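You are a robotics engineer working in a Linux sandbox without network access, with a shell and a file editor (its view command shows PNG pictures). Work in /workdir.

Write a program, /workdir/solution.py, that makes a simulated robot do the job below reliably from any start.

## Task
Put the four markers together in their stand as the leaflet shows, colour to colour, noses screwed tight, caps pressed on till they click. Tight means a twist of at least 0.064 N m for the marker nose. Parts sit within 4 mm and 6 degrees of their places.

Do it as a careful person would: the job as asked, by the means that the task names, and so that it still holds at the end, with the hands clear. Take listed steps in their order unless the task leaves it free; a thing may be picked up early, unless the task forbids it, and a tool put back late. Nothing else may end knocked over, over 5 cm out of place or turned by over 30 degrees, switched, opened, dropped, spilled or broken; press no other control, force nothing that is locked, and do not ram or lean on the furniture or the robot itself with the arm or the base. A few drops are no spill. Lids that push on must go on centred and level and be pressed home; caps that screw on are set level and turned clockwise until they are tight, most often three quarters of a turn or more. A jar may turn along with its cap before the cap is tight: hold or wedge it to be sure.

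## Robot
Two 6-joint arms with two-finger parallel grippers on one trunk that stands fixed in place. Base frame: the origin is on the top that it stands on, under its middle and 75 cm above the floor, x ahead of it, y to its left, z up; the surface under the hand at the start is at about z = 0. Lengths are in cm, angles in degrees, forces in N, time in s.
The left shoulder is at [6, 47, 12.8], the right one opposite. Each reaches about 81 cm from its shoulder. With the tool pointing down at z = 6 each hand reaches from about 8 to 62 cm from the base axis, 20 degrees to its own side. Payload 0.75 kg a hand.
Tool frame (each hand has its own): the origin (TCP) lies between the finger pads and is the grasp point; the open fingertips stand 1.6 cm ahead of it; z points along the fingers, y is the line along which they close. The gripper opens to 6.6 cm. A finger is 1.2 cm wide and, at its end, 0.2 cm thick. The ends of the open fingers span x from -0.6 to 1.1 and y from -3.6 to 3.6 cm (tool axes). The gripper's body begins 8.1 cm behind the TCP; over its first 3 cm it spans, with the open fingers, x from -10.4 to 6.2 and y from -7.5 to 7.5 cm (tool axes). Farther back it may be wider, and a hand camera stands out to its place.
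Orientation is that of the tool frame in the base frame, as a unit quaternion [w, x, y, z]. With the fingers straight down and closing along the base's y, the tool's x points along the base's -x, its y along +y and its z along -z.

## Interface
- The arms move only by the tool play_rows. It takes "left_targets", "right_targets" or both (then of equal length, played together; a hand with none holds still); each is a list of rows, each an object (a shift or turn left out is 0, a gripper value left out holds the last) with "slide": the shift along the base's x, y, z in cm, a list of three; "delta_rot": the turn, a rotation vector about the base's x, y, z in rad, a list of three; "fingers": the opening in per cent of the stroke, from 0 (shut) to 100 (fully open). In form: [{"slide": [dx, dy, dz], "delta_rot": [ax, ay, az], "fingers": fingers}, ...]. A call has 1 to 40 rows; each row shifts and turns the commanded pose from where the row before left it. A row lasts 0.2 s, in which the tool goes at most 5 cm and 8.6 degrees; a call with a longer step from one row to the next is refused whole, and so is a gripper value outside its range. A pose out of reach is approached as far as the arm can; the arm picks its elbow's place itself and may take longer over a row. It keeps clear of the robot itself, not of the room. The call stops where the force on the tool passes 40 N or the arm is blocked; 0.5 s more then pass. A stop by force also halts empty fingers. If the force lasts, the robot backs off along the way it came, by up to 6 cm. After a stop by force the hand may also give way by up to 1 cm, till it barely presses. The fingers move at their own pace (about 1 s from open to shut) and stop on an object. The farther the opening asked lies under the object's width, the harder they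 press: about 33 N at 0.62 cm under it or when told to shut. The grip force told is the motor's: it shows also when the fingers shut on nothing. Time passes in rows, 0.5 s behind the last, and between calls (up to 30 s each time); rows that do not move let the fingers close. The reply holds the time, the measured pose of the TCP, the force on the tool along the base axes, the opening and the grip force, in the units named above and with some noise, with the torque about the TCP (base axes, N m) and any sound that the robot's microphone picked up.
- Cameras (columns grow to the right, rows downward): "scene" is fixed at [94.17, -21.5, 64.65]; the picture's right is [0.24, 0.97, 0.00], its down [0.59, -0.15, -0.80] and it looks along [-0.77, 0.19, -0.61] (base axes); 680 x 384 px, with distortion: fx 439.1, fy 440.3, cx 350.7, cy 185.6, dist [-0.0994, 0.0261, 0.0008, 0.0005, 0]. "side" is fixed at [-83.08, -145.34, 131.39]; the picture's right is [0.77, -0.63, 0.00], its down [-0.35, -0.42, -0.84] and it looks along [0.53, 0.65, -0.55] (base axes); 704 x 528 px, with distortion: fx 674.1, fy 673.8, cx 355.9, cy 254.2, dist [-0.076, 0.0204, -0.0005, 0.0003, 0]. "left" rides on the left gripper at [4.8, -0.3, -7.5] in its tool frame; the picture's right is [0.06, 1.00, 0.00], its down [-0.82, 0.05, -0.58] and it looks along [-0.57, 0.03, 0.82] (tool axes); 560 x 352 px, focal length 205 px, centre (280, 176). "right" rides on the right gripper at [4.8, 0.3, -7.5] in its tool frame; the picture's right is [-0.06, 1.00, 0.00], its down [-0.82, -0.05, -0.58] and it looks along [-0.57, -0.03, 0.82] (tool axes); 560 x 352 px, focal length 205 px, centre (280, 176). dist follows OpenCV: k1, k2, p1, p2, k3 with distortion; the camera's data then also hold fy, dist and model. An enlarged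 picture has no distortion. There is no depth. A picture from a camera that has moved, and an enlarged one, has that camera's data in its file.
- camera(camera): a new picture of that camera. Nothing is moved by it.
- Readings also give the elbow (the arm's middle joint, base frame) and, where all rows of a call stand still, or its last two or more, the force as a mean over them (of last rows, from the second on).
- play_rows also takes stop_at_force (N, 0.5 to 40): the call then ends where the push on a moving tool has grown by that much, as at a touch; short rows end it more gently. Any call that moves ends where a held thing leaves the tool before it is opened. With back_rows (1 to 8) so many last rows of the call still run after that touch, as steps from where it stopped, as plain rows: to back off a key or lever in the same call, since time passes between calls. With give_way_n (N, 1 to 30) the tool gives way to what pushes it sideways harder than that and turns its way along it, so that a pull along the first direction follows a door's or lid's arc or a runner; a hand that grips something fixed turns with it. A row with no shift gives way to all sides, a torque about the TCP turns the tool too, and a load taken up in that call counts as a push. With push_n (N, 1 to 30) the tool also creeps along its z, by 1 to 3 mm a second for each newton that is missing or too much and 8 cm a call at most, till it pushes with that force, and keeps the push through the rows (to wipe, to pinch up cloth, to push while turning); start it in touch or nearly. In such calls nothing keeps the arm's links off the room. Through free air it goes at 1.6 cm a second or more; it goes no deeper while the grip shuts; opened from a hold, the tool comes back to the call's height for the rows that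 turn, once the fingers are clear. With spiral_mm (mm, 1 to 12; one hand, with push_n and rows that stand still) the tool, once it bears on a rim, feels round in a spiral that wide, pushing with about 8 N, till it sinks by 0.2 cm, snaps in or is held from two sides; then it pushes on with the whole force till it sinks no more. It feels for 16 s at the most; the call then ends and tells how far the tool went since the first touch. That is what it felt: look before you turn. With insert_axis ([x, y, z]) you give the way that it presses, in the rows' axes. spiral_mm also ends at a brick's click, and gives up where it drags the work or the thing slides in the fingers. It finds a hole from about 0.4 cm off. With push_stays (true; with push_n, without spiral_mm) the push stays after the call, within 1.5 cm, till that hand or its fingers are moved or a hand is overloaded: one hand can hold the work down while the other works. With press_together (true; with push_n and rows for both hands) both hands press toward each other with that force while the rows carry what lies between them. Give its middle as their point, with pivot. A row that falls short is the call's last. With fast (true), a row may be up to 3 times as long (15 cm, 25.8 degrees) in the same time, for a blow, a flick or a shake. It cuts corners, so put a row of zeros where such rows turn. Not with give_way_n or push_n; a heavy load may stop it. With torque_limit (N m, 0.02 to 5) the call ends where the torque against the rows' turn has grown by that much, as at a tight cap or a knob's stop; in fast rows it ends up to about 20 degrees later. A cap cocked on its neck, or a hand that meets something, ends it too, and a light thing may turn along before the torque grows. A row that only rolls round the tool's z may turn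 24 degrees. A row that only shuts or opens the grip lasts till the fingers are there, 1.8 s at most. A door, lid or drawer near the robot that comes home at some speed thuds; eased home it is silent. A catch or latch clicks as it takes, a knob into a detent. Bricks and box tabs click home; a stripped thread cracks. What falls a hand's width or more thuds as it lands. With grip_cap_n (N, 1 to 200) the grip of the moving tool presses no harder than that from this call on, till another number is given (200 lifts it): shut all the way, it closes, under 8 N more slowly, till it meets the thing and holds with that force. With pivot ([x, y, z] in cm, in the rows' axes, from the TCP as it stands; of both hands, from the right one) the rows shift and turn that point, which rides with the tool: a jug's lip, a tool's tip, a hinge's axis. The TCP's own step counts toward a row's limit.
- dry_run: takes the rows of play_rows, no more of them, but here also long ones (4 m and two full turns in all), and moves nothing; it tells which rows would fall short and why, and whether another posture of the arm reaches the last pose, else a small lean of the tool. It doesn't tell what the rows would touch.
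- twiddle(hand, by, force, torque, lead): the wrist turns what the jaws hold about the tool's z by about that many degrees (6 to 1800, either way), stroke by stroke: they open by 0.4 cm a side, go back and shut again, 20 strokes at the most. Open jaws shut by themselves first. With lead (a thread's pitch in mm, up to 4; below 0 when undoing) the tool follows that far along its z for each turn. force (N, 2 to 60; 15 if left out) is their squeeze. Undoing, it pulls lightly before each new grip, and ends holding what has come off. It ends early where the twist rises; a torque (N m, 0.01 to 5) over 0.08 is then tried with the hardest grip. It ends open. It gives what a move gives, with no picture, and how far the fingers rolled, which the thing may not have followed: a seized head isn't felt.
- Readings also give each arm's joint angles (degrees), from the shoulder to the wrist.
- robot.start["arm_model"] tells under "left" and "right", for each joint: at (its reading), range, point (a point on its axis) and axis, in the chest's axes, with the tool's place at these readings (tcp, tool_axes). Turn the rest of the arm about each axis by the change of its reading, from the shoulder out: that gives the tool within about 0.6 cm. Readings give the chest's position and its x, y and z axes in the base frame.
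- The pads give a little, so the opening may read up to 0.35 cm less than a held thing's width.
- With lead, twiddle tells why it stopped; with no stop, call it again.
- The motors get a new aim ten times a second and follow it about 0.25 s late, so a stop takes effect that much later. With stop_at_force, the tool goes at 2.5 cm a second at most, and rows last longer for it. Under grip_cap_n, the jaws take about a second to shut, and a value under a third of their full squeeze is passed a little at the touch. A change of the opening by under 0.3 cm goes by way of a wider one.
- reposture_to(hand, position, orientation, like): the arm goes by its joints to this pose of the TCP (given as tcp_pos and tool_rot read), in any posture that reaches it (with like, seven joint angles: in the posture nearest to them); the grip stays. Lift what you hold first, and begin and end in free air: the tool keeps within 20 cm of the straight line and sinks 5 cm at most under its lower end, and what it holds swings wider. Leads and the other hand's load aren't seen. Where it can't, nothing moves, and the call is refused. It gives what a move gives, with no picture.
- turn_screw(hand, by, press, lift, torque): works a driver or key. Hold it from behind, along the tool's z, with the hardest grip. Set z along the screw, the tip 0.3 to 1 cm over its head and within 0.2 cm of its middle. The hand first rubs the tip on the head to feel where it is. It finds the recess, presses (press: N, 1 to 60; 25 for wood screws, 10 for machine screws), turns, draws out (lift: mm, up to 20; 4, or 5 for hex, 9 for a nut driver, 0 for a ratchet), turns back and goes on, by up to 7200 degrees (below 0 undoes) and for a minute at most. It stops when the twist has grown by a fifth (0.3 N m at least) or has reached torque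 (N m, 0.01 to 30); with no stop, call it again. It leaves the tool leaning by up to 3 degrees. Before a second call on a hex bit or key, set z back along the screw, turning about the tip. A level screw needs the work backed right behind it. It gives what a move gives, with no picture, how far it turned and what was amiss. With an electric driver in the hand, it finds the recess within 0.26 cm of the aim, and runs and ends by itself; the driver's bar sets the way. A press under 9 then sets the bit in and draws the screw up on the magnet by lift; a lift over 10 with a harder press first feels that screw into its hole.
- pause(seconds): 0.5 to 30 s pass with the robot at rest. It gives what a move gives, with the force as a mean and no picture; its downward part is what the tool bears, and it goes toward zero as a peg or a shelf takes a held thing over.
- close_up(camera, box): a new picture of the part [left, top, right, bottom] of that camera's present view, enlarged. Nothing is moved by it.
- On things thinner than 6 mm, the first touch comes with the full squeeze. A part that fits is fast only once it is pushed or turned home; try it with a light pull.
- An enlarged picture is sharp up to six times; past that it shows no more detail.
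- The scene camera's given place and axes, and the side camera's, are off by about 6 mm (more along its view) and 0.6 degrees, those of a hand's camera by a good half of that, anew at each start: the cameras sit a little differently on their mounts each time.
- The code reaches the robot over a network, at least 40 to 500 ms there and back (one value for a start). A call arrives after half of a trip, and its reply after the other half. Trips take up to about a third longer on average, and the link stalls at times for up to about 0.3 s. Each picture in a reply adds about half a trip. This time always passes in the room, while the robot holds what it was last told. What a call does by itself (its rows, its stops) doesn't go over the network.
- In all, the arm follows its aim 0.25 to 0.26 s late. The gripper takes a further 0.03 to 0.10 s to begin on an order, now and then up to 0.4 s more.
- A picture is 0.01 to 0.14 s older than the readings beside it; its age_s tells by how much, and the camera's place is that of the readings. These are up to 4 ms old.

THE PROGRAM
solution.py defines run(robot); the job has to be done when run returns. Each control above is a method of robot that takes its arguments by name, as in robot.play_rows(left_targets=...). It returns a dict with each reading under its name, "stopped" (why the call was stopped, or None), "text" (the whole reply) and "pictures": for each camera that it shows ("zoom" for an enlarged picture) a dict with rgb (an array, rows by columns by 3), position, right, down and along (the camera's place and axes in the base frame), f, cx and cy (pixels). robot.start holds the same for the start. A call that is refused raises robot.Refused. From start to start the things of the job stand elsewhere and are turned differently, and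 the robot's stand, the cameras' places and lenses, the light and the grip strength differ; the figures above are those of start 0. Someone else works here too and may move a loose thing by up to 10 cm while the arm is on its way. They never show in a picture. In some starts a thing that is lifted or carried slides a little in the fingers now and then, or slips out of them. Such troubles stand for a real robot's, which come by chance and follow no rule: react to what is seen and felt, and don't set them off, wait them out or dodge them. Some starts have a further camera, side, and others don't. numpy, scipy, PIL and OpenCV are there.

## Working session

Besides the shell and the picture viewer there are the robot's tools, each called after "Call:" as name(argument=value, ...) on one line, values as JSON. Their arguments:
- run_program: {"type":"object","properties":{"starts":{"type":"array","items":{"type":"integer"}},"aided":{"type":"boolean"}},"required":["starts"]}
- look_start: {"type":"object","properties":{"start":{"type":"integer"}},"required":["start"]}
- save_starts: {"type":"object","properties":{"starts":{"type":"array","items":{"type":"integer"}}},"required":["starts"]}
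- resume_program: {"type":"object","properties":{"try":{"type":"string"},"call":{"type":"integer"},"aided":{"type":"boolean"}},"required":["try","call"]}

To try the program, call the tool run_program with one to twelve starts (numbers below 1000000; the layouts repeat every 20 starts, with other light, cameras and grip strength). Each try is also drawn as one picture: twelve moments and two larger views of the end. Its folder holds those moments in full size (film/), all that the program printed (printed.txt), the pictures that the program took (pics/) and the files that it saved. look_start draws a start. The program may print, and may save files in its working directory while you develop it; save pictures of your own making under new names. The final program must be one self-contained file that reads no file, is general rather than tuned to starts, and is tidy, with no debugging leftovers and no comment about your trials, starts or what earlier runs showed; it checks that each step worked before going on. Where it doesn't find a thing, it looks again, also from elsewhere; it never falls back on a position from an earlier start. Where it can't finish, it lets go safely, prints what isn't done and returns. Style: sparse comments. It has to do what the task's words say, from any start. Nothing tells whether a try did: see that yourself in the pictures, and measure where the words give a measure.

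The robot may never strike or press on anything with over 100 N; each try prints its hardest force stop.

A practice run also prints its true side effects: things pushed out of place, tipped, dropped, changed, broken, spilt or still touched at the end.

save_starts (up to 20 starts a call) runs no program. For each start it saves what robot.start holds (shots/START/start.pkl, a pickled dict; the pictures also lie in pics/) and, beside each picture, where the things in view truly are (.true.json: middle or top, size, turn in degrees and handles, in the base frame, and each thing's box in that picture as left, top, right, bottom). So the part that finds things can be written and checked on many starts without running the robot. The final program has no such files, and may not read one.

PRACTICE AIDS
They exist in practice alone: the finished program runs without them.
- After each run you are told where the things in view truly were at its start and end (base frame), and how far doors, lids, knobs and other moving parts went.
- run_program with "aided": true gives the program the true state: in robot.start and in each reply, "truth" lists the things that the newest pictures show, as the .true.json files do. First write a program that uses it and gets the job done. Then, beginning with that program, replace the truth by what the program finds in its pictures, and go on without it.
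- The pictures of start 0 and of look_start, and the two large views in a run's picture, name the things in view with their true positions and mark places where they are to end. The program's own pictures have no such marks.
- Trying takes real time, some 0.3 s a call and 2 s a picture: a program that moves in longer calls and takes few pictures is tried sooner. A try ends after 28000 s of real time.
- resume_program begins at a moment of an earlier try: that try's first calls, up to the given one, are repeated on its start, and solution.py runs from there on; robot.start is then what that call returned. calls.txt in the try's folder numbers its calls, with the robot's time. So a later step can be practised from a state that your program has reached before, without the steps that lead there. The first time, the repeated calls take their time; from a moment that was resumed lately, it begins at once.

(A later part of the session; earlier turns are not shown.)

```bash
cd /workdir && cat src/z_main.py exp/log.py
```

```text
# ---------------------------------------------------------------- the job

FULL_THREAD = 1100 * DEG
TIGHT = 0.09                                    # N m; the job asks for 0.064
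DOWN = [0, 0, -1]


class Job(Surveyor):
    def __init__(self, robot):
        super().__init__(robot)
        self.done = set()
        self.tries = dict.fromkeys(itertools.product(KINDS, COLOURS), 0)
        self.trouble = None
        self.known_ends = []                    # lying caps whose open end is known

    # ------------------------------------------------------------ looking closely

    def follow_stand(self, views, others=()):
        """Fits the cameras and the stand to each other."""
        old = copy.copy(self.stand)
        cameras = [(view, stiffness(0.25, 0.35)) for view in views]
        share, count, _ = refine(cameras, [(self.stand, ON_TABLE)], (14, 10, 7, 5, 3, 3), self.screens() + list(others))
        note("  stand", np.round(share, 2), count, self.stand.o - old.o)  #D
        if share[0] < 0.5:
            self.stand = old
            raise Trouble("the stand is not where it was")
        self.carry_along(old)

    def sight(self, arm, part):
        """The part as the hand's camera finds it from close by, in the arm's own reckoning."""
        view = self.look(arm.side, part.at(0.6 * part.length), 18 if part.key in self.fitted else part.length + 6)
        seen, agree = copy.copy(part), 1
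        leeway = stiffness([0.3, 0.3, 0.02], 0.5) if part.upright else stiffness([0.3, 0.3, 0.03], [0.7, 0.7, 5])
        if part.key in self.fitted:
            self.follow_stand([view])
            part = self.parts[part.key]
            seen, leeway = copy.copy(part), stiffness([0.15, 0.15, 0.05], 0.5)
        elif not (part.tall and part.upright):
            votes = [self.votes(view, [part])]
            floor = part.o[2] - (0 if part.upright else part.shape["lying"][1])
            seen = place_part(votes, part, part.middle, floor, None if part.upright else [heading(part.axis)])
            agree = judge(votes, seen)[1]
        share = refine([(view, None)], [(seen, leeway)], (10, 7, 5, 3, 3, 3), self.things([part]))[0][0]
        note(" sight", part, seen.middle - part.middle, seen.axis, "share %.2f agree %.2f" % (share, agree))  #D
        if share < 0.4 or agree < 0.4 or norm(seen.middle - part.middle) > 1.5:
            raise Trouble("the %s is not where it was" % part)
        return seen.into(*view.tool).out_of(*arm.pose())

    def find_open_end(self, cap):
        """A lying cap the right way round: its open end shows dark, and failing that it is the one nearer the board."""
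        ends, hollow = [cap, cap.reversed()], []
        for end in ends:
            eye = self.vantage(self.arms.values(), end.o, end.at(np.array([-0.1, -0.5])),
                               lambda yaw: (wrap(yaw - heading(end.axis)) / (18 * DEG)) ** 2, skip=[cap], near=16)
            if eye:
                view = self.look(eye.side, cap.middle, 10)
                floor = cap.o[2] - cap.shape["lying"][1]
                seen = place_part([self.votes(view, [cap])], end, end.middle, floor, [heading(end.axis)])
                refine([(view, None)], [(seen, stiffness([0.3, 0.3, 0.15], [0.7, 0.7, 5]))], (8, 6, 4, 3, 3), self.things([cap]))
                dark, shown = hollowness(view, seen, self.things([cap]))
                note(" end", end.o, dark, shown)  #D
            hollow.append(dark - 0.3 if eye and shown else 0)
        near = [min([board.distance(end.o) for board in self.boards], default=0) for end in ends]
        return ends[int(hollow[1] - hollow[0] + 0.1 * np.sign(near[0] - near[1]) > 0)]

    def measure(self, arm, eye):
        """Looks at the load over its mouth with both hands' cameras; returns where the arm has to take it."""
        held = arm.held()
        mouth = self.mouth(held)
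        own = self.look(arm.side, held.at(0.5), 14)
        side = self.look(eye.side, (held.at(3) + mouth.o * [1, 1, 0] + UP) / 2, max(held.o[2] + 5, 16))
        self.follow_stand([own, side], [held])
        cameras = [(own, stiffness(0.15, 0.3)), (side, stiffness(0.15, 0.3))]
        column = [(self.stand, None)] + [(part, stiffness(0.06, 1.0)) for part in self.column(held.colour)]
        others = [part for part in self.screens() if part not in self.column(held.colour)]
        if len(column) > 1:
            refine(cameras, column, (7, 5, 4, 3), others + [held])
        p, R = own.tool
        votes = [self.near_votes(own), self.near_votes(side)]
        guesses = [arm.load.out_of(p, R), match_held(votes, arm.load.out_of(p, R), p, R)]
        leeway = stiffness([0.2, 0.06, 0.2], [0.7, 2, 2], R, held.axis * grip_height(arm.load))
        fits = [refine([(own, None), (side, None)], [(guess, leeway)], (10, 8, 6, 4, 3), self.screens() + [self.stand])[0][0] for guess in guesses]
        note("  guesses", np.round(fits, 2), guesses[1].o - guesses[0].o)  #D
        seen = guesses[int(np.argmax(fits))]
        shares = refine(cameras, [(seen, leeway)] + column, (4, 3, 3), others)[0]
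        note("  align", np.round(shares, 2), "agree %.2f" % judge(votes, seen)[1], "slid", seen.into(*own.tool).o - arm.load.o, "tilt", seen.axis[:2] / DEG, "miss", seen.o - self.mouth(held).o, "tool", own.tool[0] - arm.pose()[0])  #D
        if shares[0] < 0.35:
            raise Trouble("the %s is not in the fingers as it should be" % held)
        arm.load = seen.into(*own.tool)
        held = arm.held()
        return held.moved(held.o + self.mouth(held).o - seen.o, turn_to(seen.axis, UP) @ held.axis)

    def inspect(self, part, eye=None):
        """Checks from the side that the part is on its marker; notes its pose and returns its height over its seat."""
        middle = self.on_axis(part.colour, part.at(part.length)[2] / 2 + 1)
        eye = eye or self.vantage(self.arms.values(), middle, part.at(np.linspace(0.3, 1, 4) * part.length),
                                  lambda yaw: 0, skip=self.column(part.colour) + [part, self.stand])
        if eye is None:
            raise Trouble("no hand can look at the %s" % part)
        view = self.look(eye.side, middle, part.at(part.length)[2] + 6)
        self.fitted.discard(part.key)
        self.parts.pop(part.key, None)
        self.follow_stand([view], [part])
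        guesses = [self.seat(part).raised(dz) for dz in np.arange(-0.3, 2.5, 0.1)]
        votes = [self.near_votes(view)]
        seen = self.seat(part) if part.kind == "cartridge" else guesses[likeliest(votes, guesses)]
        share = refine([(view, None)], [(seen, stiffness([0.06, 0.06, 0.25], 1.0))], (8, 6, 4, 3, 3), self.screens() + [self.stand])[0][0]
        note(" inspect", part, seen.o - self.seat(part).o, seen.axis[:2] / DEG, "share %.2f agree %.2f" % (share, judge(votes, seen)[1]))  #D
        if share < 0.35:
            raise Trouble("the %s is not on its marker" % part)
        height = seen.o[2] - self.seat(part).o[2]
        self.parts[part.key] = seen
        self.fitted.add(part.key)
        return height

    # ------------------------------------------------------------ taking and leaving

    def approach(self, arm, part, load, spin):
        """Looks at the part from close by and brings the open fingers around it; returns it as seen."""
        p, R = tool_pose(load, part, spin)
        back = standoff(load)
        path = [arm.solve(p + away, R, margin=1.0) for away in (-back * R[:, 2], 0, 3.5 * UP)]
        self.make_room(arm, [q for q in path if q is not None])
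        self.go(arm, path[0], opening_for(part))
        seen = self.sight(arm, part)
        p, R = tool_pose(load, seen if not part.upright else seen.moved(seen.at(grip_height(load)) - grip_height(load) * UP), spin)
        arm.settle(p - (back - 1.8) * R[:, 2], R, 0.1, onward=R[:, 2])
        if not arm.slide(p, R, pace=0.8, rest=1) or not arm.is_at(p, R, 0.35, onward=R[:, 2]):
            raise Trouble("the fingers did not get around the %s" % part)
        note(" at grip", (arm.pose()[0] - p) @ R)  #D
        return seen

    @staticmethod
    def pinch(arm, part):
        if not -0.4 < arm.grip(0) - 2 * part.radius < 0.25:
            raise Trouble("the fingers did not close on the %s" % part)

    def pick(self, part, arm, load, spin):
        note("pick", part, part.middle, arm.side, "lean %.0f spin %.0f" % (np.arctan2(-load.axis[0], -load.axis[2]) / DEG, spin / DEG))  #D
        seen = self.approach(arm, part, load, spin)
        self.pinch(arm, part)
        del self.parts[part.key]
        arm.load = seen.into(*arm.pose())
        arm.load.o[1] -= arm.load.at(grip_height(arm.load))[1]
        if not arm.slide(arm.pose()[0] + 3.5 * UP, pace=1.2):
            raise Trouble("the %s did not come free" % part)

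    @staticmethod
    def let_go(arm, load):
        arm.load = None
        arm.grip(opening_for(load) - 0.2)
        arm.resync()
        p, R = arm.pose()
        arm.slide(p - standoff(load) * R[:, 2], pace=1.5)

    @staticmethod
    def sink(arm, z, force, pace):
        """Lowers the load's foot to the height z or until it bears on something; returns by how much it is short."""
        for _ in range(3):
            short = arm.held().o[2] - z
            if short < 0.1:
                break
            free = arm.slide(arm.pose()[0] - short * UP, pace=pace, free=False, stop_at_force=force)
            if arm.clicked or not free and arm.held().o[2] - z > short - 0.25:
                break
        note("  sink", "short %.2f" % (arm.held().o[2] - z), arm.stopped, arm.clicked, arm.reply[arm.side + "_force"])  #D
        return arm.held().o[2] - z

    def put_down(self, arm, rest, spin):
        note("put down", rest, rest.middle, rest.axis)  #D
        load, arm.clicked = arm.load, False
        p, R = tool_pose(load, rest, spin)
        self.make_room(arm, [arm.solve(p + 3.5 * UP, R, margin=1.0)])
        self.go(arm, arm.solve(p + 3.5 * UP, R, margin=1.0))
        arm.settle(p + 1.5 * UP, R, 0.3)
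        self.sink(arm, rest.o[2] - 0.4, 4, 0.15)
        self.let_go(arm, load)
        self.parts[load.key] = rest
        self.known_ends.append(rest)

    def put_aside(self, arm):
        """Sets the load down on the free table, if possible where it can be taken up better."""
        held = arm.held()
        detour = self.detour(held, [(0, arm, arm.load, 0)])
        if detour:
            return self.put_down(arm, *detour[2:])
        for rest in self.spare_places(held, []):
            way = self.best_spin(arm, arm.load, rest, 3.5)
            if way:
                return self.put_down(arm, rest, way[1])
        raise Trouble("there is no place to set the %s down" % held)

    def fetch(self, key):
        """Takes the part up so that it can go into the stand, if need be by way of a spare place."""
        if key not in self.parts:
            raise Trouble("the %s %s was not found" % key[::-1])
        part = self.parts[key]
        if part.kind == "cap" and not part.upright and part not in self.known_ends:
            part = self.parts[key] = self.find_open_end(part)
        for last in (False, False, True):
            part = self.parts[key]
            grips = self.grips(part)
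            direct = self.direct(grips, [part])
            limit = direct[0] - 3 if direct else np.inf
            detour = self.detour(part, grips, limit) if grips and limit > 7 and not last else None
            if direct and not detour:
                self.pick(part, *direct[1:])
                return direct[1]
            if not detour:
                break
            _, (_, arm, load, spin), rest, spin_there = detour
            self.pick(part, arm, load, spin)
            self.put_down(arm, rest, spin_there)
        raise Trouble("no hand can take the %s to the stand" % part)

    # ------------------------------------------------------------ putting in

    @staticmethod
    def enter(arm, goal, tolerance):
        """Steers the load's foot down through the goal; False if it bore on the rim."""
        for attempt in range(6):
            miss = goal - arm.held().o
            for _ in range(5):
                if miss[2] < -0.42:
                    arm.nudge(0.8 * miss, [min(0.35, -miss[2] - 0.2)])
                    miss = goal - arm.held().o
            note("   over", miss * 10)  #D
            if norm(miss[:2]) < tolerance + 0.01 * attempt or attempt == 5:
                break
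            arm.nudge(0.8 * miss, [-(1.7 + miss[2]) / 2] * 2 + [0.35] * 2)
        arm.nudge(np.zeros(3), [0.12] * max(int((0.65 - miss[2]) / 0.12), 2), stop_at_force=4)
        note("   enter", (goal - arm.held().o) * 10, arm.stopped, arm.reply[arm.side + "_force"])  #D
        return goal[2] - arm.held().o[2] > 0.25

    def drive_home(self, arm, aim):
        """Takes the load from its mouth down to where it is let go; False if it sticks on the way."""
        load = arm.load
        z = aim.o[2] + self.release(load).o[2] - self.mouth(load).o[2]
        if load.kind == "nose":
            return self.sink(arm, z + 0.3, 4, 0.12) < 0.85
        if load.kind != "cap":
            return self.sink(arm, z - 0.05, 6, 0.4) < 0.55
        if self.sink(arm, z - 0.2, 5, 0.15) > 1.2:
            return False
        self.press(arm)
        return True

    @staticmethod
    def press(arm):
        for push in (9, 14, 20):
            arm.play([{} for _ in range(8)], push_n=push, insert_axis=DOWN)
            note("  press", push, arm.clicked)  #D
            if arm.clicked:
                break

    def insert(self, arm):
        """Puts the load into or onto its marker and lets go; returns the arm that watched."""
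        way = self.way_in(arm, arm.load)
        if way is None:
            self.put_aside(arm)
            return self.insert(self.fetch(self.known_ends[-1].key))
        spin, eye, aim, gap = way[1], self.partner(arm), self.mouth(arm.load), self.first_hover(arm.load)
        note("insert", aim, aim.o, "spin %.0f" % (spin / DEG))  #D
        busy = [arm.solve(*tool_pose(arm.load, at, spin), margin=1.0) for at in (aim.raised(gap), aim, self.release(arm.load))]
        busy = [q for q in busy if q is not None]
        shown = (aim.at(np.array([-1, 0.1, HOVER + 0.3]))[:, None] + 1.2 * circle(4)).reshape(-1, 3)
        self.make_room(arm, busy)
        self.go(arm, busy[0])
        if not self.vantage([eye], aim.o, shown, lambda yaw: 4 * np.cos(yaw - spin) ** 2, busy, self.column(aim.colour) + [self.stand]):
            raise Trouble("the %s hand cannot watch the %s go in" % (eye.side, aim))
        arm.clicked, bumps = False, 0
        for _ in range(9):
            arm.settle(*tool_pose(arm.load, aim.raised(gap), spin), 0.15 if gap == HOVER else 0.5, tip=arm.load.o)
            low, gap, aim = gap == HOVER, HOVER, self.measure(arm, eye)
            held = arm.held()
            if not low or angle(held.axis, aim.axis) > (2 + bumps / 2) * DEG or norm((held.o - aim.o)[:2]) > 0.4:
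                continue
            feel = 0.07 * (bumps > 1) * level(2.2 * bumps)
            if self.enter(arm, aim.o + feel, 0.12 if held.kind == "cap" else 0.05) and self.drive_home(arm, aim):
                self.let_go(arm, arm.load)
                return eye
            arm.slide(arm.pose()[0] + UP * (aim.o[2] + HOVER + 0.5 - arm.held().o[2]), pace=1.0)
            bumps += 1
            if held.kind == "cap" and bumps == 2:
                arm.load = arm.load.reversed()
                raise Trouble("the %s is the wrong way up" % held)
        raise Trouble("the %s does not go in" % arm.load)

    # ------------------------------------------------------------ screwing

    @staticmethod
    def swing(arm, centre, by, step, **options):
        """Turns the hand clockwise about the upright through centre; returns how far it got."""
        p, R = arm.pose()
        if R[2, 2] < -0.99:
            arm.roll(by, step, **options)
        else:
            turns = [rot_z(-a) for a in np.linspace(0, by, int(abs(by) / (min(step, 7.5) * DEG)) + 2)[1:]]
            path = [arm.solve(centre + turn @ (p - centre), turn @ R, margin=0.5) for turn in turns]
            arm.follow(list(itertools.takewhile(lambda q: q is not None, path)), free=not options, **options)
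        return by / 2 + wrap(heading(R[:, 1]) - heading(arm.pose()[1][:, 1]) - by / 2)

    def screw(self, nose, push):
        """Runs the nose down its thread and tightens it; True if the twist rose to the limit twice."""
        arm, load, first, last = self.strokes(nose)
        spin = (first + last) / 2
        note("screw", nose, arm.side, "lean %.0f" % (np.arctan2(-load.axis[0], -load.axis[2]) / DEG), first / DEG, last / DEG)  #D
        sweep = [arm.solve(*tool_pose(load, nose, a), margin=1.0) for a in np.linspace(first, last, 9)]
        self.make_room(arm, [q for q in sweep if q is not None])
        high = nose.o[2] - self.seat(nose).o[2]
        seen = self.approach(arm, nose, load, spin)
        seen = seen.moved(seen.at(1.7) - 1.7 * UP)
        needed = (FULL_THREAD + 100 * DEG) * np.clip(high / 0.5, 0, 1) * (high > 0.2)
        turned, stops, tightening = 0.0, 0, 0
        while stops < 2 and tightening < 7:
            running = turned < needed
            span = min(first - last, max(needed - turned, 120 * DEG) if running else 100 * DEG)
            start, at = (first + last + span) / 2, seen.raised(-high * min(turned / max(needed, 0.1), 1))
            self.swing(arm, at.o, spin - start, 23)
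            if not arm.is_at(*tool_pose(load, at, start), 0.12):
                arm.settle(*tool_pose(load, at, start), 0.1, tries=2)
            self.pinch(arm, nose)
            force = dict(push_n=8 if running else push, insert_axis=DOWN)
            arm.play([{} for _ in range(3)], **force)
            arm.resync()
            step = 15 if running else 6
            gone = self.swing(arm, at.o, span, step, torque_limit=0.1 if running else TIGHT, **force)
            stopped = "torque" in (arm.stopped or "") and span - gone > 1.5 * step * DEG
            note("  stroke", force["push_n"], "%.0f of %.0f" % (gone / DEG, span / DEG), stopped, "w %.2f" % arm.width, load.out_of(*arm.pose()).o - at.o, (arm.stopped or "")[:60])  #D
            arm.grip(opening_for(nose))
            arm.resync()
            spin, turned = start - gone, needed if stopped and running else turned + max(gone, 20 * DEG)
            stops, tightening = stops + (stopped and not running), tightening + (not running)
        self.let_go(arm, load)
        return stops == 2

    # ------------------------------------------------------------ the steps in their order

    def install(self, key):
        kind, colour = key
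        part = Part(kind, colour)
        if key in self.fitted:
            height = self.inspect(self.parts[key])
        else:
            holder = [arm for arm in self.arms.values() if arm.load and arm.load.key == key]
            eye = self.insert(holder[0] if holder else self.fetch(key))
            height = self.inspect(self.seat(part), eye)
        if kind == "nose":
            tight = self.screw(self.parts[key], 16 + 2 * min(self.tries[key], 2))
            height = self.inspect(self.parts[key])
            if not tight:
                raise Trouble("the %s is not tight" % part)
        if kind == "cap" and height > 0.25:
            cap = self.parts[key]
            grips = self.grips(cap, self.column(colour))
            if grips:
                _, arm, load, spin = grips[0]
                self.pinch(arm, self.approach(arm, cap, load, spin))
                arm.clicked = False
                self.press(arm)
                self.let_go(arm, load)
                height = self.inspect(cap)
        if height > 0.35:
            raise Trouble("the %s stands %.1f cm too high" % (part, height))
        self.done.add(key)

    def next_task(self):
        """The leaflet's order: all barrels, all cartridges, all noses, all caps; the far markers first."""
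        for arm in self.arms.values():
            if arm.load and self.tries[arm.load.key] < 5:
                return arm.load.key
        for before, kind in zip((None,) + KINDS, KINDS):
            ready = [colour for colour in COLOURS if (kind, colour) not in self.done and self.tries[kind, colour] < 5
                     and (before is None or (before, colour) in self.done)]
            if ready:
                return kind, min(ready, key=lambda colour: (self.tries[kind, colour] // 2, -self.arms["left"].reach(self.on_axis(colour, 0))))
        return None

    def withdraw(self, arm):
        """Takes the hand out of whatever it was doing, and home."""
        arm.play([{}, {}])
        p, R = arm.pose()
        if arm.load:
            held = arm.held()
            over = norm((held.o - self.mouth(held).o)[:2]) < 1.5
            path = arm.line(p + UP * (max(self.mouth(held).o[2] + 2 - held.o[2], 1) if over else 3), step=1.0)
        else:
            arm.grip(max(arm.width, 4.0))
            path = arm.line(p - 6 * R[:, 2], step=1.0) if p[2] < 20 else None
        if path:
            arm.follow(path, 1.0)
        if arm.load and self.tries[arm.load.key] >= 3:
            self.put_aside(arm)
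        self.park(arm)

    def attempt(self, step, *arguments):
        try:
            step(*arguments)
            return True
        except (Trouble, self.robot.Refused) as trouble:
            note("TROUBLE", trouble)  #D
            self.trouble = trouble
            return False

    def clear_hands(self):
        for arm in sorted(self.arms.values(), key=lambda arm: arm.pose()[0][2] - 20 * bool(arm.load)):
            if not self.attempt(self.withdraw, arm):
                self.attempt(self.withdraw, arm)

    def work(self):
        self.first_survey()
        while key := self.next_task():
            if not self.attempt(self.install, key):
                print("%s %s: %s" % (key[1], key[0], self.trouble))
                self.tries[key] += 1
                self.clear_hands()
                self.attempt(self.survey)


def run(robot):
    job = Job(robot)
    watch(job)  #D
    if not job.attempt(job.work):
        print("stopped:", job.trouble)
    job.clear_hands()
    left = ["%s %s" % key[::-1] for key in job.tries if key not in job.done]
    print("not done: " + ", ".join(left) if left else "all four markers are assembled")

import pickle, time, traceback
np.set_printoptions(precision=2, suppress=True, linewidth=250)
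DEV=dict(job=None,clock=0,calls=0,log=[],lines=[],truth=None)
def note(*a):
    DEV['lines'].append('%6.1f #%d p%d '%(DEV['clock'],DEV['calls'],len(DEV['log'])-1)+' '.join(map(str,a)))
    if a[0]=='TROUBLE':
        DEV['troubles']=DEV.get('troubles',0)+1
        if DEV['troubles']>MAX_TROUBLES: raise RuntimeError('dev cap')
MAX_TROUBLES=5
def watch(job): DEV['job']=job
def _state(j):
    st=j.stand
    return dict(arms={k:dict(q=a.q.copy(),width=a.width,cal=a.cal.copy(),load=a.load and (a.load.kind,a.load.colour,a.load.o.copy(),a.load.axis.copy())) for k,a in j.arms.items()},
        stand=st and (st.o.copy(),heading(st.R[:,0]),list(st.colours)),parts=[(*k,v.o.copy(),v.axis.copy()) for k,v in j.parts.items()],fitted=set(j.fitted),
        easel=(j.easel.o.copy(),heading(j.easel.R[:,0])),boards=[(b.middle,heading(b.R[:,0]),b.rails) for b in j.boards],tables=j.tables,backdrop=j.backdrop)
class Spy:
    def __init__(s, robot): s.r=robot; s.start=robot.start; s.Refused=robot.Refused
    def play_rows(s, **k):
        DEV['calls']+=1;r=s.r.play_rows(**k); DEV['clock']=r['clock']
        h=[l for l in r['text'].split('\n') if 'heard' in l or 'out of reach' in l]
        if h or r['stopped'] and not('stop_at_force' in k or 'torque_limit' in k): note('    !',h,r['stopped'])
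        return r
    def keep(s, r, cam, name):
        DEV['calls']+=1;p=dict(r['pictures'][name]); p['rgb']=cv2.imencode('.jpg',p['rgb'],[cv2.IMWRITE_JPEG_QUALITY,93])[1]
        DEV['log'].append(dict(cam=cam,pic=p,clock=DEV['clock'],call=DEV['calls'],truth=r.get('truth'),**_state(DEV['job'])))
        return r
    def camera(s, camera): return s.keep(s.r.camera(camera=camera), camera, camera)
    def close_up(s, camera, box): return s.keep(s.r.close_up(camera=camera, box=box), camera, 'zoom')
_look=Room.look
def _look2(self,*a,**k):
    v=_look(self,*a,**k);v.entry=DEV['log'][-1];return v
Room.look=_look2
_refine=refine
def refine(views,bodies,reaches,others=()):
    r=_refine(views,bodies,reaches,others)
    for v,_ in views:
        if hasattr(v,'entry'): v.entry['fit']=(v.C.copy(),v.R.copy(),[(b.kind,b.colour,b.o.copy(),b.axis.copy()) for b,_ in bodies if isinstance(b,Part)],DEV['job'].stand and (DEV['job'].stand.o.copy(),heading(DEV['job'].stand.R[:,0])))
    return r
_run=run
def run(robot):
    t0=time.time()
    try: _run(Spy(robot))
    except Exception: note(traceback.format_exc());print(traceback.format_exc()[-600:])
    finally:
        print('clock %.0f cpu %.0f real %.0f pics %d'%(DEV['clock'],time.process_time(),time.time()-t0,len(DEV['log'])))
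        open('notes.txt','w').write('\n'.join(DEV['lines'])+'\n')
        st=dict(robot.start);st['pictures']={k:{**p,'rgb':np.zeros(p['rgb'].shape,np.uint8)} for k,p in st['pictures'].items()}
        pickle.dump((st,DEV['log']),open('log.pkl','wb'))
```

```bash
cd /workdir && cat tmp/n.sh tmp/lg.py && ls && ls tries 2>/dev/null | tail -8
```

```text
#!/bin/bash
# n.sh run start [from clock] [to clock]
awk -v a=${3:-0} -v b=${4:-99999} '$1>=a && $1<=b' /workdir/runs/$(printf %03d $1)_start$2/notes.txt | grep -v "  rack\|guesses\|^ *[0-9.]* #[0-9]* p[0-9]*   stand" | sed 's/stopped in row \([0-9]*\) ([a-z]* hand): the force on the tool changed[^[]*got/STOP\1/; s/  */ /g' | cut -c1-190
from dev import *
def load(run):
    f='/workdir/tmp/log.pkl' if run=='tmp' else glob.glob('/workdir/runs/%03d_start%s/log.pkl'%(int(run.split(':')[0]),run.split(':')[1]))[0]
    return pickle.load(open(f,'rb'))
def state(start,e):
    j=Job(Stub(start));setarms(j,e)
    if e['stand']: j.stand=Stand(*e['stand'][:2]);j.stand.colours=e['stand'][2]
    j.parts={p[:2]:Part(*p) for p in e['parts']};j.fitted=set(e['fitted']);j.easel=Easel(*e['easel']);j.boards=[Board(*b) for b in e['boards']]
    j.tables=e['tables'];j.backdrop=e['backdrop'];return j
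def view(j,e):
    old={k:(a.q,a.width,a.load,a.cal) for k,a in j.arms.items()};setarms(j,e);v=View(unpack(e),j.arms,e['cam'])
    for k,a in j.arms.items(): a.q,a.width,a.load,a.cal=old[k]
    return v
def show(start,log,i,scale=1,raw=False,gain=1.0):
    e=log[i];j=state(start,e);v=view(j,e);B=[]
    if 'fit' in e and not raw:
        v.C,v.R,parts,st=e['fit'];B=[Part(*p) for p in parts]+([Stand(*st)] if st else [])
    im=draw(v,B,scale,gain=gain);cv2.putText(im,'%d %s'%(i,e['cam']),(4,16),0,.55,(0,128,255),2);return im
def tile(ims,cols=3,name='/workdir/tmp/m.png'):
    h=max(i.shape[0] for i in ims);w=max(i.shape[1] for i in ims);ims=[cv2.copyMakeBorder(i,0,h-i.shape[0],0,w-i.shape[1],0) for i in ims]
    cols=min(cols,len(ims));ims+=[0*ims[0]]*(-len(ims)%cols);cv2.imwrite(name,np.vstack([np.hstack(ims[k:k+cols]) for k in range(0,len(ims),cols)]))
if __name__=='__main__':
    a=sys.argv[1:];raw='raw' in a;sc=2 if 'x2' in a else 1;g=2. if 'g2' in a else 1.;a=[x for x in a if x not in('raw','x2','g2')];ims=[]
    for x in a:
        if ':' in x or x=='tmp': start,log=load(x)
        else: ims.append(show(start,log,int(x),sc,raw,g))
    tile(ims,3 if sc==1 else 2)
__pycache__
build.sh
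exp
pics
runs
shots
solution.py
src
src_old
start0
tmp
```

```bash
cd /workdir && cat tmp/sim.py; cat tmp/rel.py
```

```text
# crude offline stand-in with painted pictures, to exercise the code paths
from world import *
import dev;exec(compile(open('/workdir/exp/log.py').read(),'/workdir/exp/log.py','exec'),dev.__dict__)
RGB=dict(red=(190,35,35),green=(30,140,60),blue=(35,65,190),black=(28,28,30))
class Sim(Fake):
    def __init__(s,n,events=()):
        super().__init__(n%20);w=world(n);s.true=fill(Planner(s),w);s.P=s.true.parts;s.held={};s.turn={};s.events=list(events);s.npick=0
        for k,p in list(s.P.items()):
            if p.upright: s.P[k]=p.moved(p.o)
        s.arms=s.true.arms
    def sync(s):
        for k,a in s.arms.items():
            a.q=s.q[k];a.width=s.w[k]
            if k in s.held: s.P[s.held[k].key]=s.held[k].out_of(*a.pose())
    def play_rows(s,**k):
        side='left' if 'left_targets' in k else 'right';rows=k[side+'_targets'];a=s.arms[side];stopped=None;text=''
        assert 1<=len(rows)<=40;json.dumps(k)
        if any(r.get('fingers',1)==0 for r in rows):
            p,R=a.pose();near=[x for x in s.P.values() if x.distance(p+R@PINCH)<0.1]
            near=[x for x in near if not(x.key in s.true.fitted and x.kind in KINDS[:2])]
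            near.sort(key=lambda x:-KINDS.index(x.kind))
            if near:
                s.hold[side]=2*near[0].radius-.08
                if near[0].key not in s.true.fitted: s.held[side]=near[0].into(p,R);s.npick+=1
                s.touch=near[0]
        if any(r.get('fingers',0)*.066>s.hold[side]>0 for r in rows):
            s.hold[side]=0
            if side in s.held:
                x=s.P[s.held.pop(side).key];seat=s.true.seat(x)
                if norm((x.o-seat.o)[:2])<.5: 
                    print('   SIM fitted',x,x.o-seat.o);s.P[x.key]=seat.raised(.65*(x.kind=='nose'));s.true.fitted.add(x.key)
                else: print('   SIM left',x,x.o,x.axis)
        if 'torque_limit' in k and s.hold[side]:
            x=s.touch;t=s.turn.get(x.key,0);by=sum(norm(r.get('delta_rot',[0])) for r in rows)
            if t+by>1100*DEG: rows=rows[:max(1,int(len(rows)*(1100*DEG-t)/by))];stopped='the torque grew'
            s.turn[x.key]=t=min(t+by,1100*DEG);s.P[x.key]=s.true.seat(x).raised(.65*(1-t/(1100*DEG)))
        o=super().play_rows(**{side+'_targets':rows});s.sync()
        if side in s.held:
            x=s.P[s.held[side].key];seat=s.true.seat(x)
            low=seat.o[2]+.65*(x.kind=='nose') if norm((x.o-seat.o)[:2])<.5 else 0 if x.upright else x.shape['lying'][1]
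            if x.o[2]<low-.03:
                p,R=a.pose();s.q[side]=a.chain.inverse(p+UP*(low-x.o[2]),R);s.cmd[side]=s.q[side]+a.lead(s.q[side],0);s.sync();o=super().play_rows(**{side+'_targets':[{}]});stopped='force';text='heard: snap'*(x.kind=='cap')
            if ('slip',s.npick) in s.events and x.o[2]>8:
                s.events.remove(('slip',s.npick));s.held.pop(side);s.hold[side]=s.w[side]=0;s.P[x.key]=x.lying(next(s.true.spare_places(x,[x])).o,1.0);o=super().play_rows(**{side+'_targets':[{}]});stopped='left the tool';print('   SIM slip',x,s.P[x.key].middle)
            if ('stand',s.npick) in s.events:
                s.events.remove(('stand',s.npick));old=copy.copy(s.true.stand);s.true.stand.o=old.o+[-2,3,0];s.true.stand.R=rot_z(.1)@old.R;s.true.carry_along(old);print('   SIM stand moved')
        o.update(stopped=stopped,text=text,left_force=[0,0,0],right_force=[0,0,0]);return o
    def close_up(s,camera,box): return {'pictures':{'zoom':s.render(camera,box)}}
    def camera(s,camera): return {'pictures':{camera:s.render(camera)}}
    def render(s,cam,box=None):
        p=dict(s.start['pictures'][cam]);h,w=p['rgb'].shape[:2];p['dist']=None;p.pop('fy',None)
        if box:
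            assert box[0]>=0 and box[1]>=0 and box[2]<=w and box[3]<=h,box
            z=w/(box[2]-box[0]);p['f']*=z;p['cx']=(p['cx']-box[0])*z;p['cy']=(p['cy']-box[1])*z
        if cam in s.arms:
            a=s.arms[cam];C,R=a.camera_pose(a.q);p.update(position=C+a.eye_shift,right=R[:,0],down=R[:,1],along=R[:,2])
        else: C,R=np.array(p['position']),camera_axes(p)
        S=2;im=np.full((h*S,w*S,3),150,np.uint8)
        def poly(P,col):
            Y=(np.asarray(P)-C)@R;Y=Y[Y[:,2]>1]
            if len(Y)>2: cv2.fillConvexPoly(im,cv2.convexHull(np.int32(np.clip((Y[:,:2]/Y[:,2:]*p['f']+[p['cx'],p['cy']])*S-.5,-2e4,2e4)*16)),col,cv2.LINE_AA,4)
        def grid(o,Rb,half,n=12): return o+np.array(list(itertools.product(*[np.linspace(-x,x,n if x>3 else 2) for x in half])))@Rb.T
        T=s.true;poly(grid(T.easel.o+14.85*T.easel.R[:,0],T.easel.R,[14.85,21,0]),(235,235,235))
        for b in T.boards: poly(grid(b.middle+.8*UP,b.R,[12,7,0]),(130,105,75) if b.rails else (185,165,125))
        st=T.stand;poly(grid(st.middle,st.R,st.half),(170,170,175));poly(grid(st.o,st.R,[13.5,4,0]),(215,215,220))
        for i,c in enumerate(st.colours): poly(st.socket(i)+2.17*circle(40),RGB[c]);poly(st.socket(i)+1.25*circle(40),(90,90,90))
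        def order(x): return (-round(norm((x.middle-C)[:2]) if x.key not in T.fitted else norm((T.on_axis(x.colour,0)-C)[:2]),3),KINDS.index(x.kind))
        for x in sorted(s.P.values(),key=order):
            lo=0
            if x.key in T.fitted and x.kind in KINDS[:2]: lo=2.95 if x.kind=='barrel' else 9.1
            hs=np.unique(np.clip(np.r_[x.h,np.ravel(x.shape['white'])],lo,99));segs=list(zip(hs,hs[1:]))
            if (C-x.middle)@x.axis<0: segs=segs[::-1]
            for h0,h1 in segs:
                ring=lambda h,k=1:x.at(h)+k*np.interp(h,x.h,x.r)*circle(28)@x.R.T
                col=(245,245,245) if any(a<(h0+h1)/2<b for a,b in x.shape['white']) else RGB[x.colour]
                poly(np.vstack([ring(h0),ring(h1)]),col)
            if x.kind=='cap' and (C-x.o)@x.axis<0: poly(ring(0,.85),tuple(int(v*.3) for v in RGB[x.colour]))
            if x.kind=='barrel' and (C-x.at(9.5))@x.axis>0: poly(ring(9.5,.8),(120,120,120))
        p['rgb']=cv2.resize(im,(w,h),interpolation=cv2.INTER_AREA);return p
if __name__=='__main__':
    os.chdir('/workdir/tmp');s=Sim(int(sys.argv[1]),[(a.split(':')[0],int(a.split(':')[1])) for a in sys.argv[2:]]);dev.run(s)
from lg import *
for r in sys.argv[1:]:
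    start,log=load(r);out={}
    for i,e in enumerate(log):
        T=e['truth'] or []
        for n in T:
            if n['name']=='marker nose' and 12.2<n['centre'][2]<13.5:
                for b in T:
                    if b['name']=='marker barrel' and norm(np.subtract(b['centre'],n['centre'])[:2])<1.5:
                        st=Stand(*e['stand'][:2]);c=e['stand'][2][int(np.argmin([norm((st.socket(k)-b['centre'])[:2]) for k in range(4)]))]
                        x=(round((b['yaw']-n['yaw'])%360),n['centre'][2],n['tilt'])
                        if not out.get(c) or out[c][-1][1:]!=x: out.setdefault(c,[]).append((i,)+x)
    print(r);[print('  ',c,v) for c,v in out.items()]
```

```bash
cd /workdir && grep -n "blue nose" runs/018_start202/notes.txt | head -20; tmp/n.sh 18 202 | awk '/pick blue nose/{f=1} f{print; n++} n>75{exit}'
```

```text
199: 786.7 #450 p83 pick blue nose [ 47.76 -30.89   3.  ] right lean 15 spin 255
200: 794.1 #452 p84  sight blue nose [-0.21  0.21 -0.01] [0.01 0.01 1.  ] share 0.79 agree 0.99
202: 802.3 #457 p84 insert blue nose [26.41  3.49 11.7 ] spin 60
213: 836.3 #474 p89  inspect blue nose [-0.06 -0.09  0.13] [-0.13 -0.76] share 0.29 agree 0.68
214: 836.3 #474 p89 TROUBLE the blue nose is not on its marker
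221: 997.1 #562 p128 TROUBLE no hand can take the blue nose to the stand
254:1280.1 #705 p162 TROUBLE no hand can take the blue nose to the stand
261:1458.6 #793 p201 TROUBLE no hand can take the blue nose to the stand
267:1653.1 #880 p240 stock [44.44  1.41  0.7 ] [array([28.8, 25.6,  0. ]), array([ 29.2, -22. ,   0. ])] [] [('blue nose', [29.8, -6.0, 1.1])]
268:1653.1 #880 p240 TROUBLE no hand can take the blue nose to the stand
272:1773.7 #940 p266 stock [44.41  1.43  0.7 ] [array([28.8, 25.6,  0. ]), array([ 29.2, -21.6,   0. ])] [] [('blue nose', [28.6, -10.4, 1.1])]
 786.7 #450 p83 pick blue nose [ 47.76 -30.89 3. ] right lean 15 spin 255
 794.1 #452 p84 sight blue nose [-0.21 0.21 -0.01] [0.01 0.01 1. ] share 0.79 agree 0.99
 800.1 #455 p84 at grip [-0.15 -0.03 -0.08]
 802.3 #457 p84 insert blue nose [26.41 3.49 11.7 ] spin 60
 819.1 #462 p86 align [0.84 0.98 0.84 0.94] agree 0.99 slid [-0.03 -0.02 0.04] tilt [-0.36 -1.41] miss [ 0.23 -0.19 2.98] tool [-0.16 -0.03 0.01]
 822.4 #465 p88 align [0.77 0.97 0.84 0.89] agree 0.98 slid [-0. 0.02 -0. ] tilt [-0.18 -0.08] miss [-0.05 0.03 1.49] tool [-0.14 -0.03 0.02]
 826.9 #468 p88 over [-0.19 0.18 -4.14]
 829.1 #469 p88 enter [-0.05 -0.37 5.12] None [-0.1, 0.0, 2.0]
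 833.1 #471 p88 sink short 0.68 STOP2 False [-1.6, -6.0, -1.7]
 836.3 #474 p89 inspect blue nose [-0.06 -0.09 0.13] [-0.13 -0.76] share 0.29 agree 0.68
 836.3 #474 p89 TROUBLE the blue nose is not on its marker
 889.1 #508 p102 stand [27.5 0.4 3.7] 97.06022399175848 0.9957734573119188
 889.1 #508 p102 stock [44.39 1.37 0.7 ] [array([28.8, 25.6, 0. ]), array([ 29.2, -21.6, 0. ])] [('nose', 'blue')] []
 937.4 #535 p115 stand [27.51 0.39 3.7 ] 97.08772370546934 0.990990990990991
 937.4 #535 p115 stock [44.39 1.43 0.7 ] [array([28.8, 25.6, 0. ]), array([ 29.2, -21.6, 0. ])] [('nose', 'blue')] []
 997.1 #562 p128 stand [27.53 0.42 3.7 ] 97.22485711570617 0.9792072774528915
 997.1 #562 p128 stock [44.36 1.46 0.7 ] [array([28.8, 25.6, 0. ]), array([ 29.2, -21.6, 0. ])] [] []
 997.1 #562 p128 TROUBLE no hand can take the blue nose to the stand
1057.1 #595 p141 stand [27.51 0.4 3.7 ] 97.0594204940989 0.9718543046357616
1057.1 #595 p141 stock [44.38 1.36 0.7 ] [array([28.8, 25.6, 0. ]), array([ 28.8, -21.6, 0. ])] [('nose', 'blue')] []
1106.1 #622 p154 stand [27.51 0.41 3.7 ] 97.08255778748511 0.9646993932708219
1106.1 #622 p154 stock [44.4 1.48 0.7 ] [array([28.8, 25.6, 0. ]), array([ 29.2, -21.6, 0. ])] [] []
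1106.1 #622 p154 pick green nose [ 13.16 -19.41 3. ] right lean 28 spin 330
1132.3 #624 p155 sight green nose [ 0.02 -0.06 -0. ] [0. 0. 1.] share 0.79 agree 1.00
1136.7 #626 p155 at grip [ 0.04 -0.13 -0.03]
1138.9 #628 p155 insert green nose [25.77 10.36 11.7 ] spin 60
1148.1 #633 p157 align [0.83 0.99 0.79 0.73] agree 0.99 slid [-0.05 -0.03 -0.08] tilt [-0.45 -1.1 ] miss [0.33 0.06 3.2 ] tool [-0.17 -0.15 0.08]
1155.1 #638 p159 align [0.81 0.98 0.84 0.73] agree 0.99 slid [0.01 0. 0. ] tilt [0.04 0.5 ] miss [ 0.24 -0. 1.5 ] tool [-0.1 -0.07 0.1 ]
1160.4 #642 p159 over [ 0.1 0.34 -0.71]
1162.2 #643 p159 enter [0.29 0.08 6.42] None [0.7, 1.3, 2.0]
1166.1 #645 p159 sink short 0.36 STOP1 False [1.0, 2.9, 0.1]
1168.7 #648 p160 inspect green nose [ 0. -0.02 0.58] [-0.43 -0.03] share 0.81 agree 0.99
1168.7 #648 p160 screw green nose left lean 0 87.6706783627252 -212.32932163727483
1176.8 #651 p161 sight green nose [-0.05 -0.01 0.02] [-0.01 0. 1. ] share 0.90 agree 1.00
1182.8 #654 p161 at grip [ 0.03 0.06 -0.22]
1193.9 #659 p161 stroke 8 300 of 300 False w 2.40 [ 0.01 -0.02 -0.27] 
1209.2 #666 p161 stroke 8 300 of 300 False w 2.37 [ 0.05 0.05 -0.34] 
1223.9 #673 p161 stroke 8 300 of 300 False w 2.47 [ 0.17 -0.1 -0.31] 
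1239.9 #680 p161 stroke 8 300 of 300 False w 2.43 [ 0.22 -0.08 -0.22] 
1253.6 #687 p161 stroke 8 120 of 120 False w 2.45 [ 0.18 -0.08 -0.42] 
1265.7 #694 p161 stroke 16 45 of 100 True w 2.45 [ 0.1 -0.11 -0.29] stopped in row 9 (left hand): the torque grew by the amount 
1273.9 #700 p161 stroke 16 19 of 100 True w 2.36 [ 0.09 -0.15 -0.19] stopped in row 5 (left hand): the torque grew by the amount 
1280.1 #705 p162 inspect green nose [-0.02 0.03 0.11] [0.05 0.16] share 0.81 agree 0.99
1280.1 #705 p162 TROUBLE no hand can take the blue nose to the stand
1330.6 #739 p175 stand [27.51 0.41 3.7 ] 97.08968215271427 0.9871904355251921
1330.6 #739 p175 stock [44.38 1.42 0.7 ] [array([28.8, 25.6, 0. ]), array([ 29.2, -21.6, 0. ])] [('nose', 'blue')] []
1389.0 #766 p188 stand [27.5 0.4 3.7] 97.07130028830258 0.9880903490759754
1389.0 #766 p188 stock [44.4 1.4 0.7] [array([28.8, 25.2, 0. ]), array([ 29.2, -21.6, 0. ])] [('nose', 'blue')] []
1458.6 #793 p201 stand [27.51 0.39 3.7 ] 97.11362658468516 0.9815837937384899
1458.6 #793 p201 stock [44.45 1.42 0.7 ] [array([28.8, 25.2, 0. ]), array([ 29.2, -21.6, 0. ])] [] []
1458.6 #793 p201 TROUBLE no hand can take the blue nose to the stand
1528.1 #826 p214 stand [27.5 0.4 3.7] 97.0867060753416 0.9948186528497409
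1528.1 #826 p214 stock [44.4 1.4 0.7] [array([28.8, 25.6, 0. ]), array([ 28.8, -21.6, 0. ])] [('nose', 'blue')] []
1587.2 #853 p227 stand [27.51 0.41 3.7 ] 97.12652973194531 0.9883792048929664
1587.2 #853 p227 stock [44.41 1.43 0.7 ] [array([28.8, 25.6, 0. ]), array([ 29.2, -21.6, 0. ])] [('nose', 'blue')] []
1653.1 #880 p240 stand [27.51 0.4 3.7 ] 97.17208782760778 0.9809578765147143
1653.1 #880 p240 stock [44.44 1.41 0.7 ] [array([28.8, 25.6, 0. ]), array([ 29.2, -22. , 0. ])] [] [('blue nose', [29.8, -6.0, 1.1])]
1653.1 #880 p240 TROUBLE no hand can take the blue nose to the stand
1713.4 #913 p253 stand [27.51 0.41 3.7 ] 97.1110848500387 0.9795918367346939
1713.4 #913 p253 stock [44.39 1.4 0.7 ] [array([28.8, 25.6, 0. ]), array([ 29.2, -21.6, 0. ])] [('nose', 'blue')] []
1773.7 #940 p266 stand [27.52 0.41 3.7 ] 97.1497831324525 0.9715703971119134
1773.7 #940 p266 stock [44.41 1.43 0.7 ] [array([28.8, 25.6, 0. ]), array([ 29.2, -21.6, 0. ])] [] [('blue nose', [28.6, -10.4, 1.1])]
1773.7 #940 p266 pick black cap [16.65 2.86 2. ] right lean 0 spin 150
1800.7 #942 p267 sight black cap [ 0.07 -0.09 -0.01] [ 0.01 -0. 1. ] share 0.79 agree 0.99
1805.9 #945 p267 at grip [-0.12 -0.08 -0.03]
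1808.3 #947 p267 insert black cap [28.08 -9.47 15.4 ] spin 180
1817.4 #952 p269 align [0.91 0.9 0.76 0. 0.83] agree 0.96 slid [-0.01 -0.01 -0.03] tilt [-0.24 0.8 ] miss [-0.06 0.11 3.1 ] tool [-0.2 -0.05 0.02]
1821.5 #955 p271 align [0.91 0.9 0.88 0. 0.82] agree 0.92 slid [ 0.03 0. -0.02] tilt [-0.04 0.01] miss [ 0.1 -0.06 1.37] tool [-0.19 -0.08 0. ]
1825.6 #958 p271 over [-0.31 -0.19 -3.86]
1827.8 #959 p271 enter [-0.43 -0.37 5.53] None [1.4, 1.5, 2.0]
1832.4 #960 p271 ! ['heard: snap'] None
1832.4 #960 p271 sink short 0.27 None True [0.6, -0.2, 4.2]
1834.7 #961 p271 press 9 True
1836.9 #964 p272 inspect black cap [-0.06 0.01 0.09] [-0.55 -0.99] share 0.90 agree 0.98
1836.9 #964 p272 pick red cap [ 46. -36.46 2. ] right lean 0 spin 270
1847.5 #966 p273 sight red cap [-0.24 0.15 -0.01] [0. 0.01 1. ] share 0.79 agree 0.96
```

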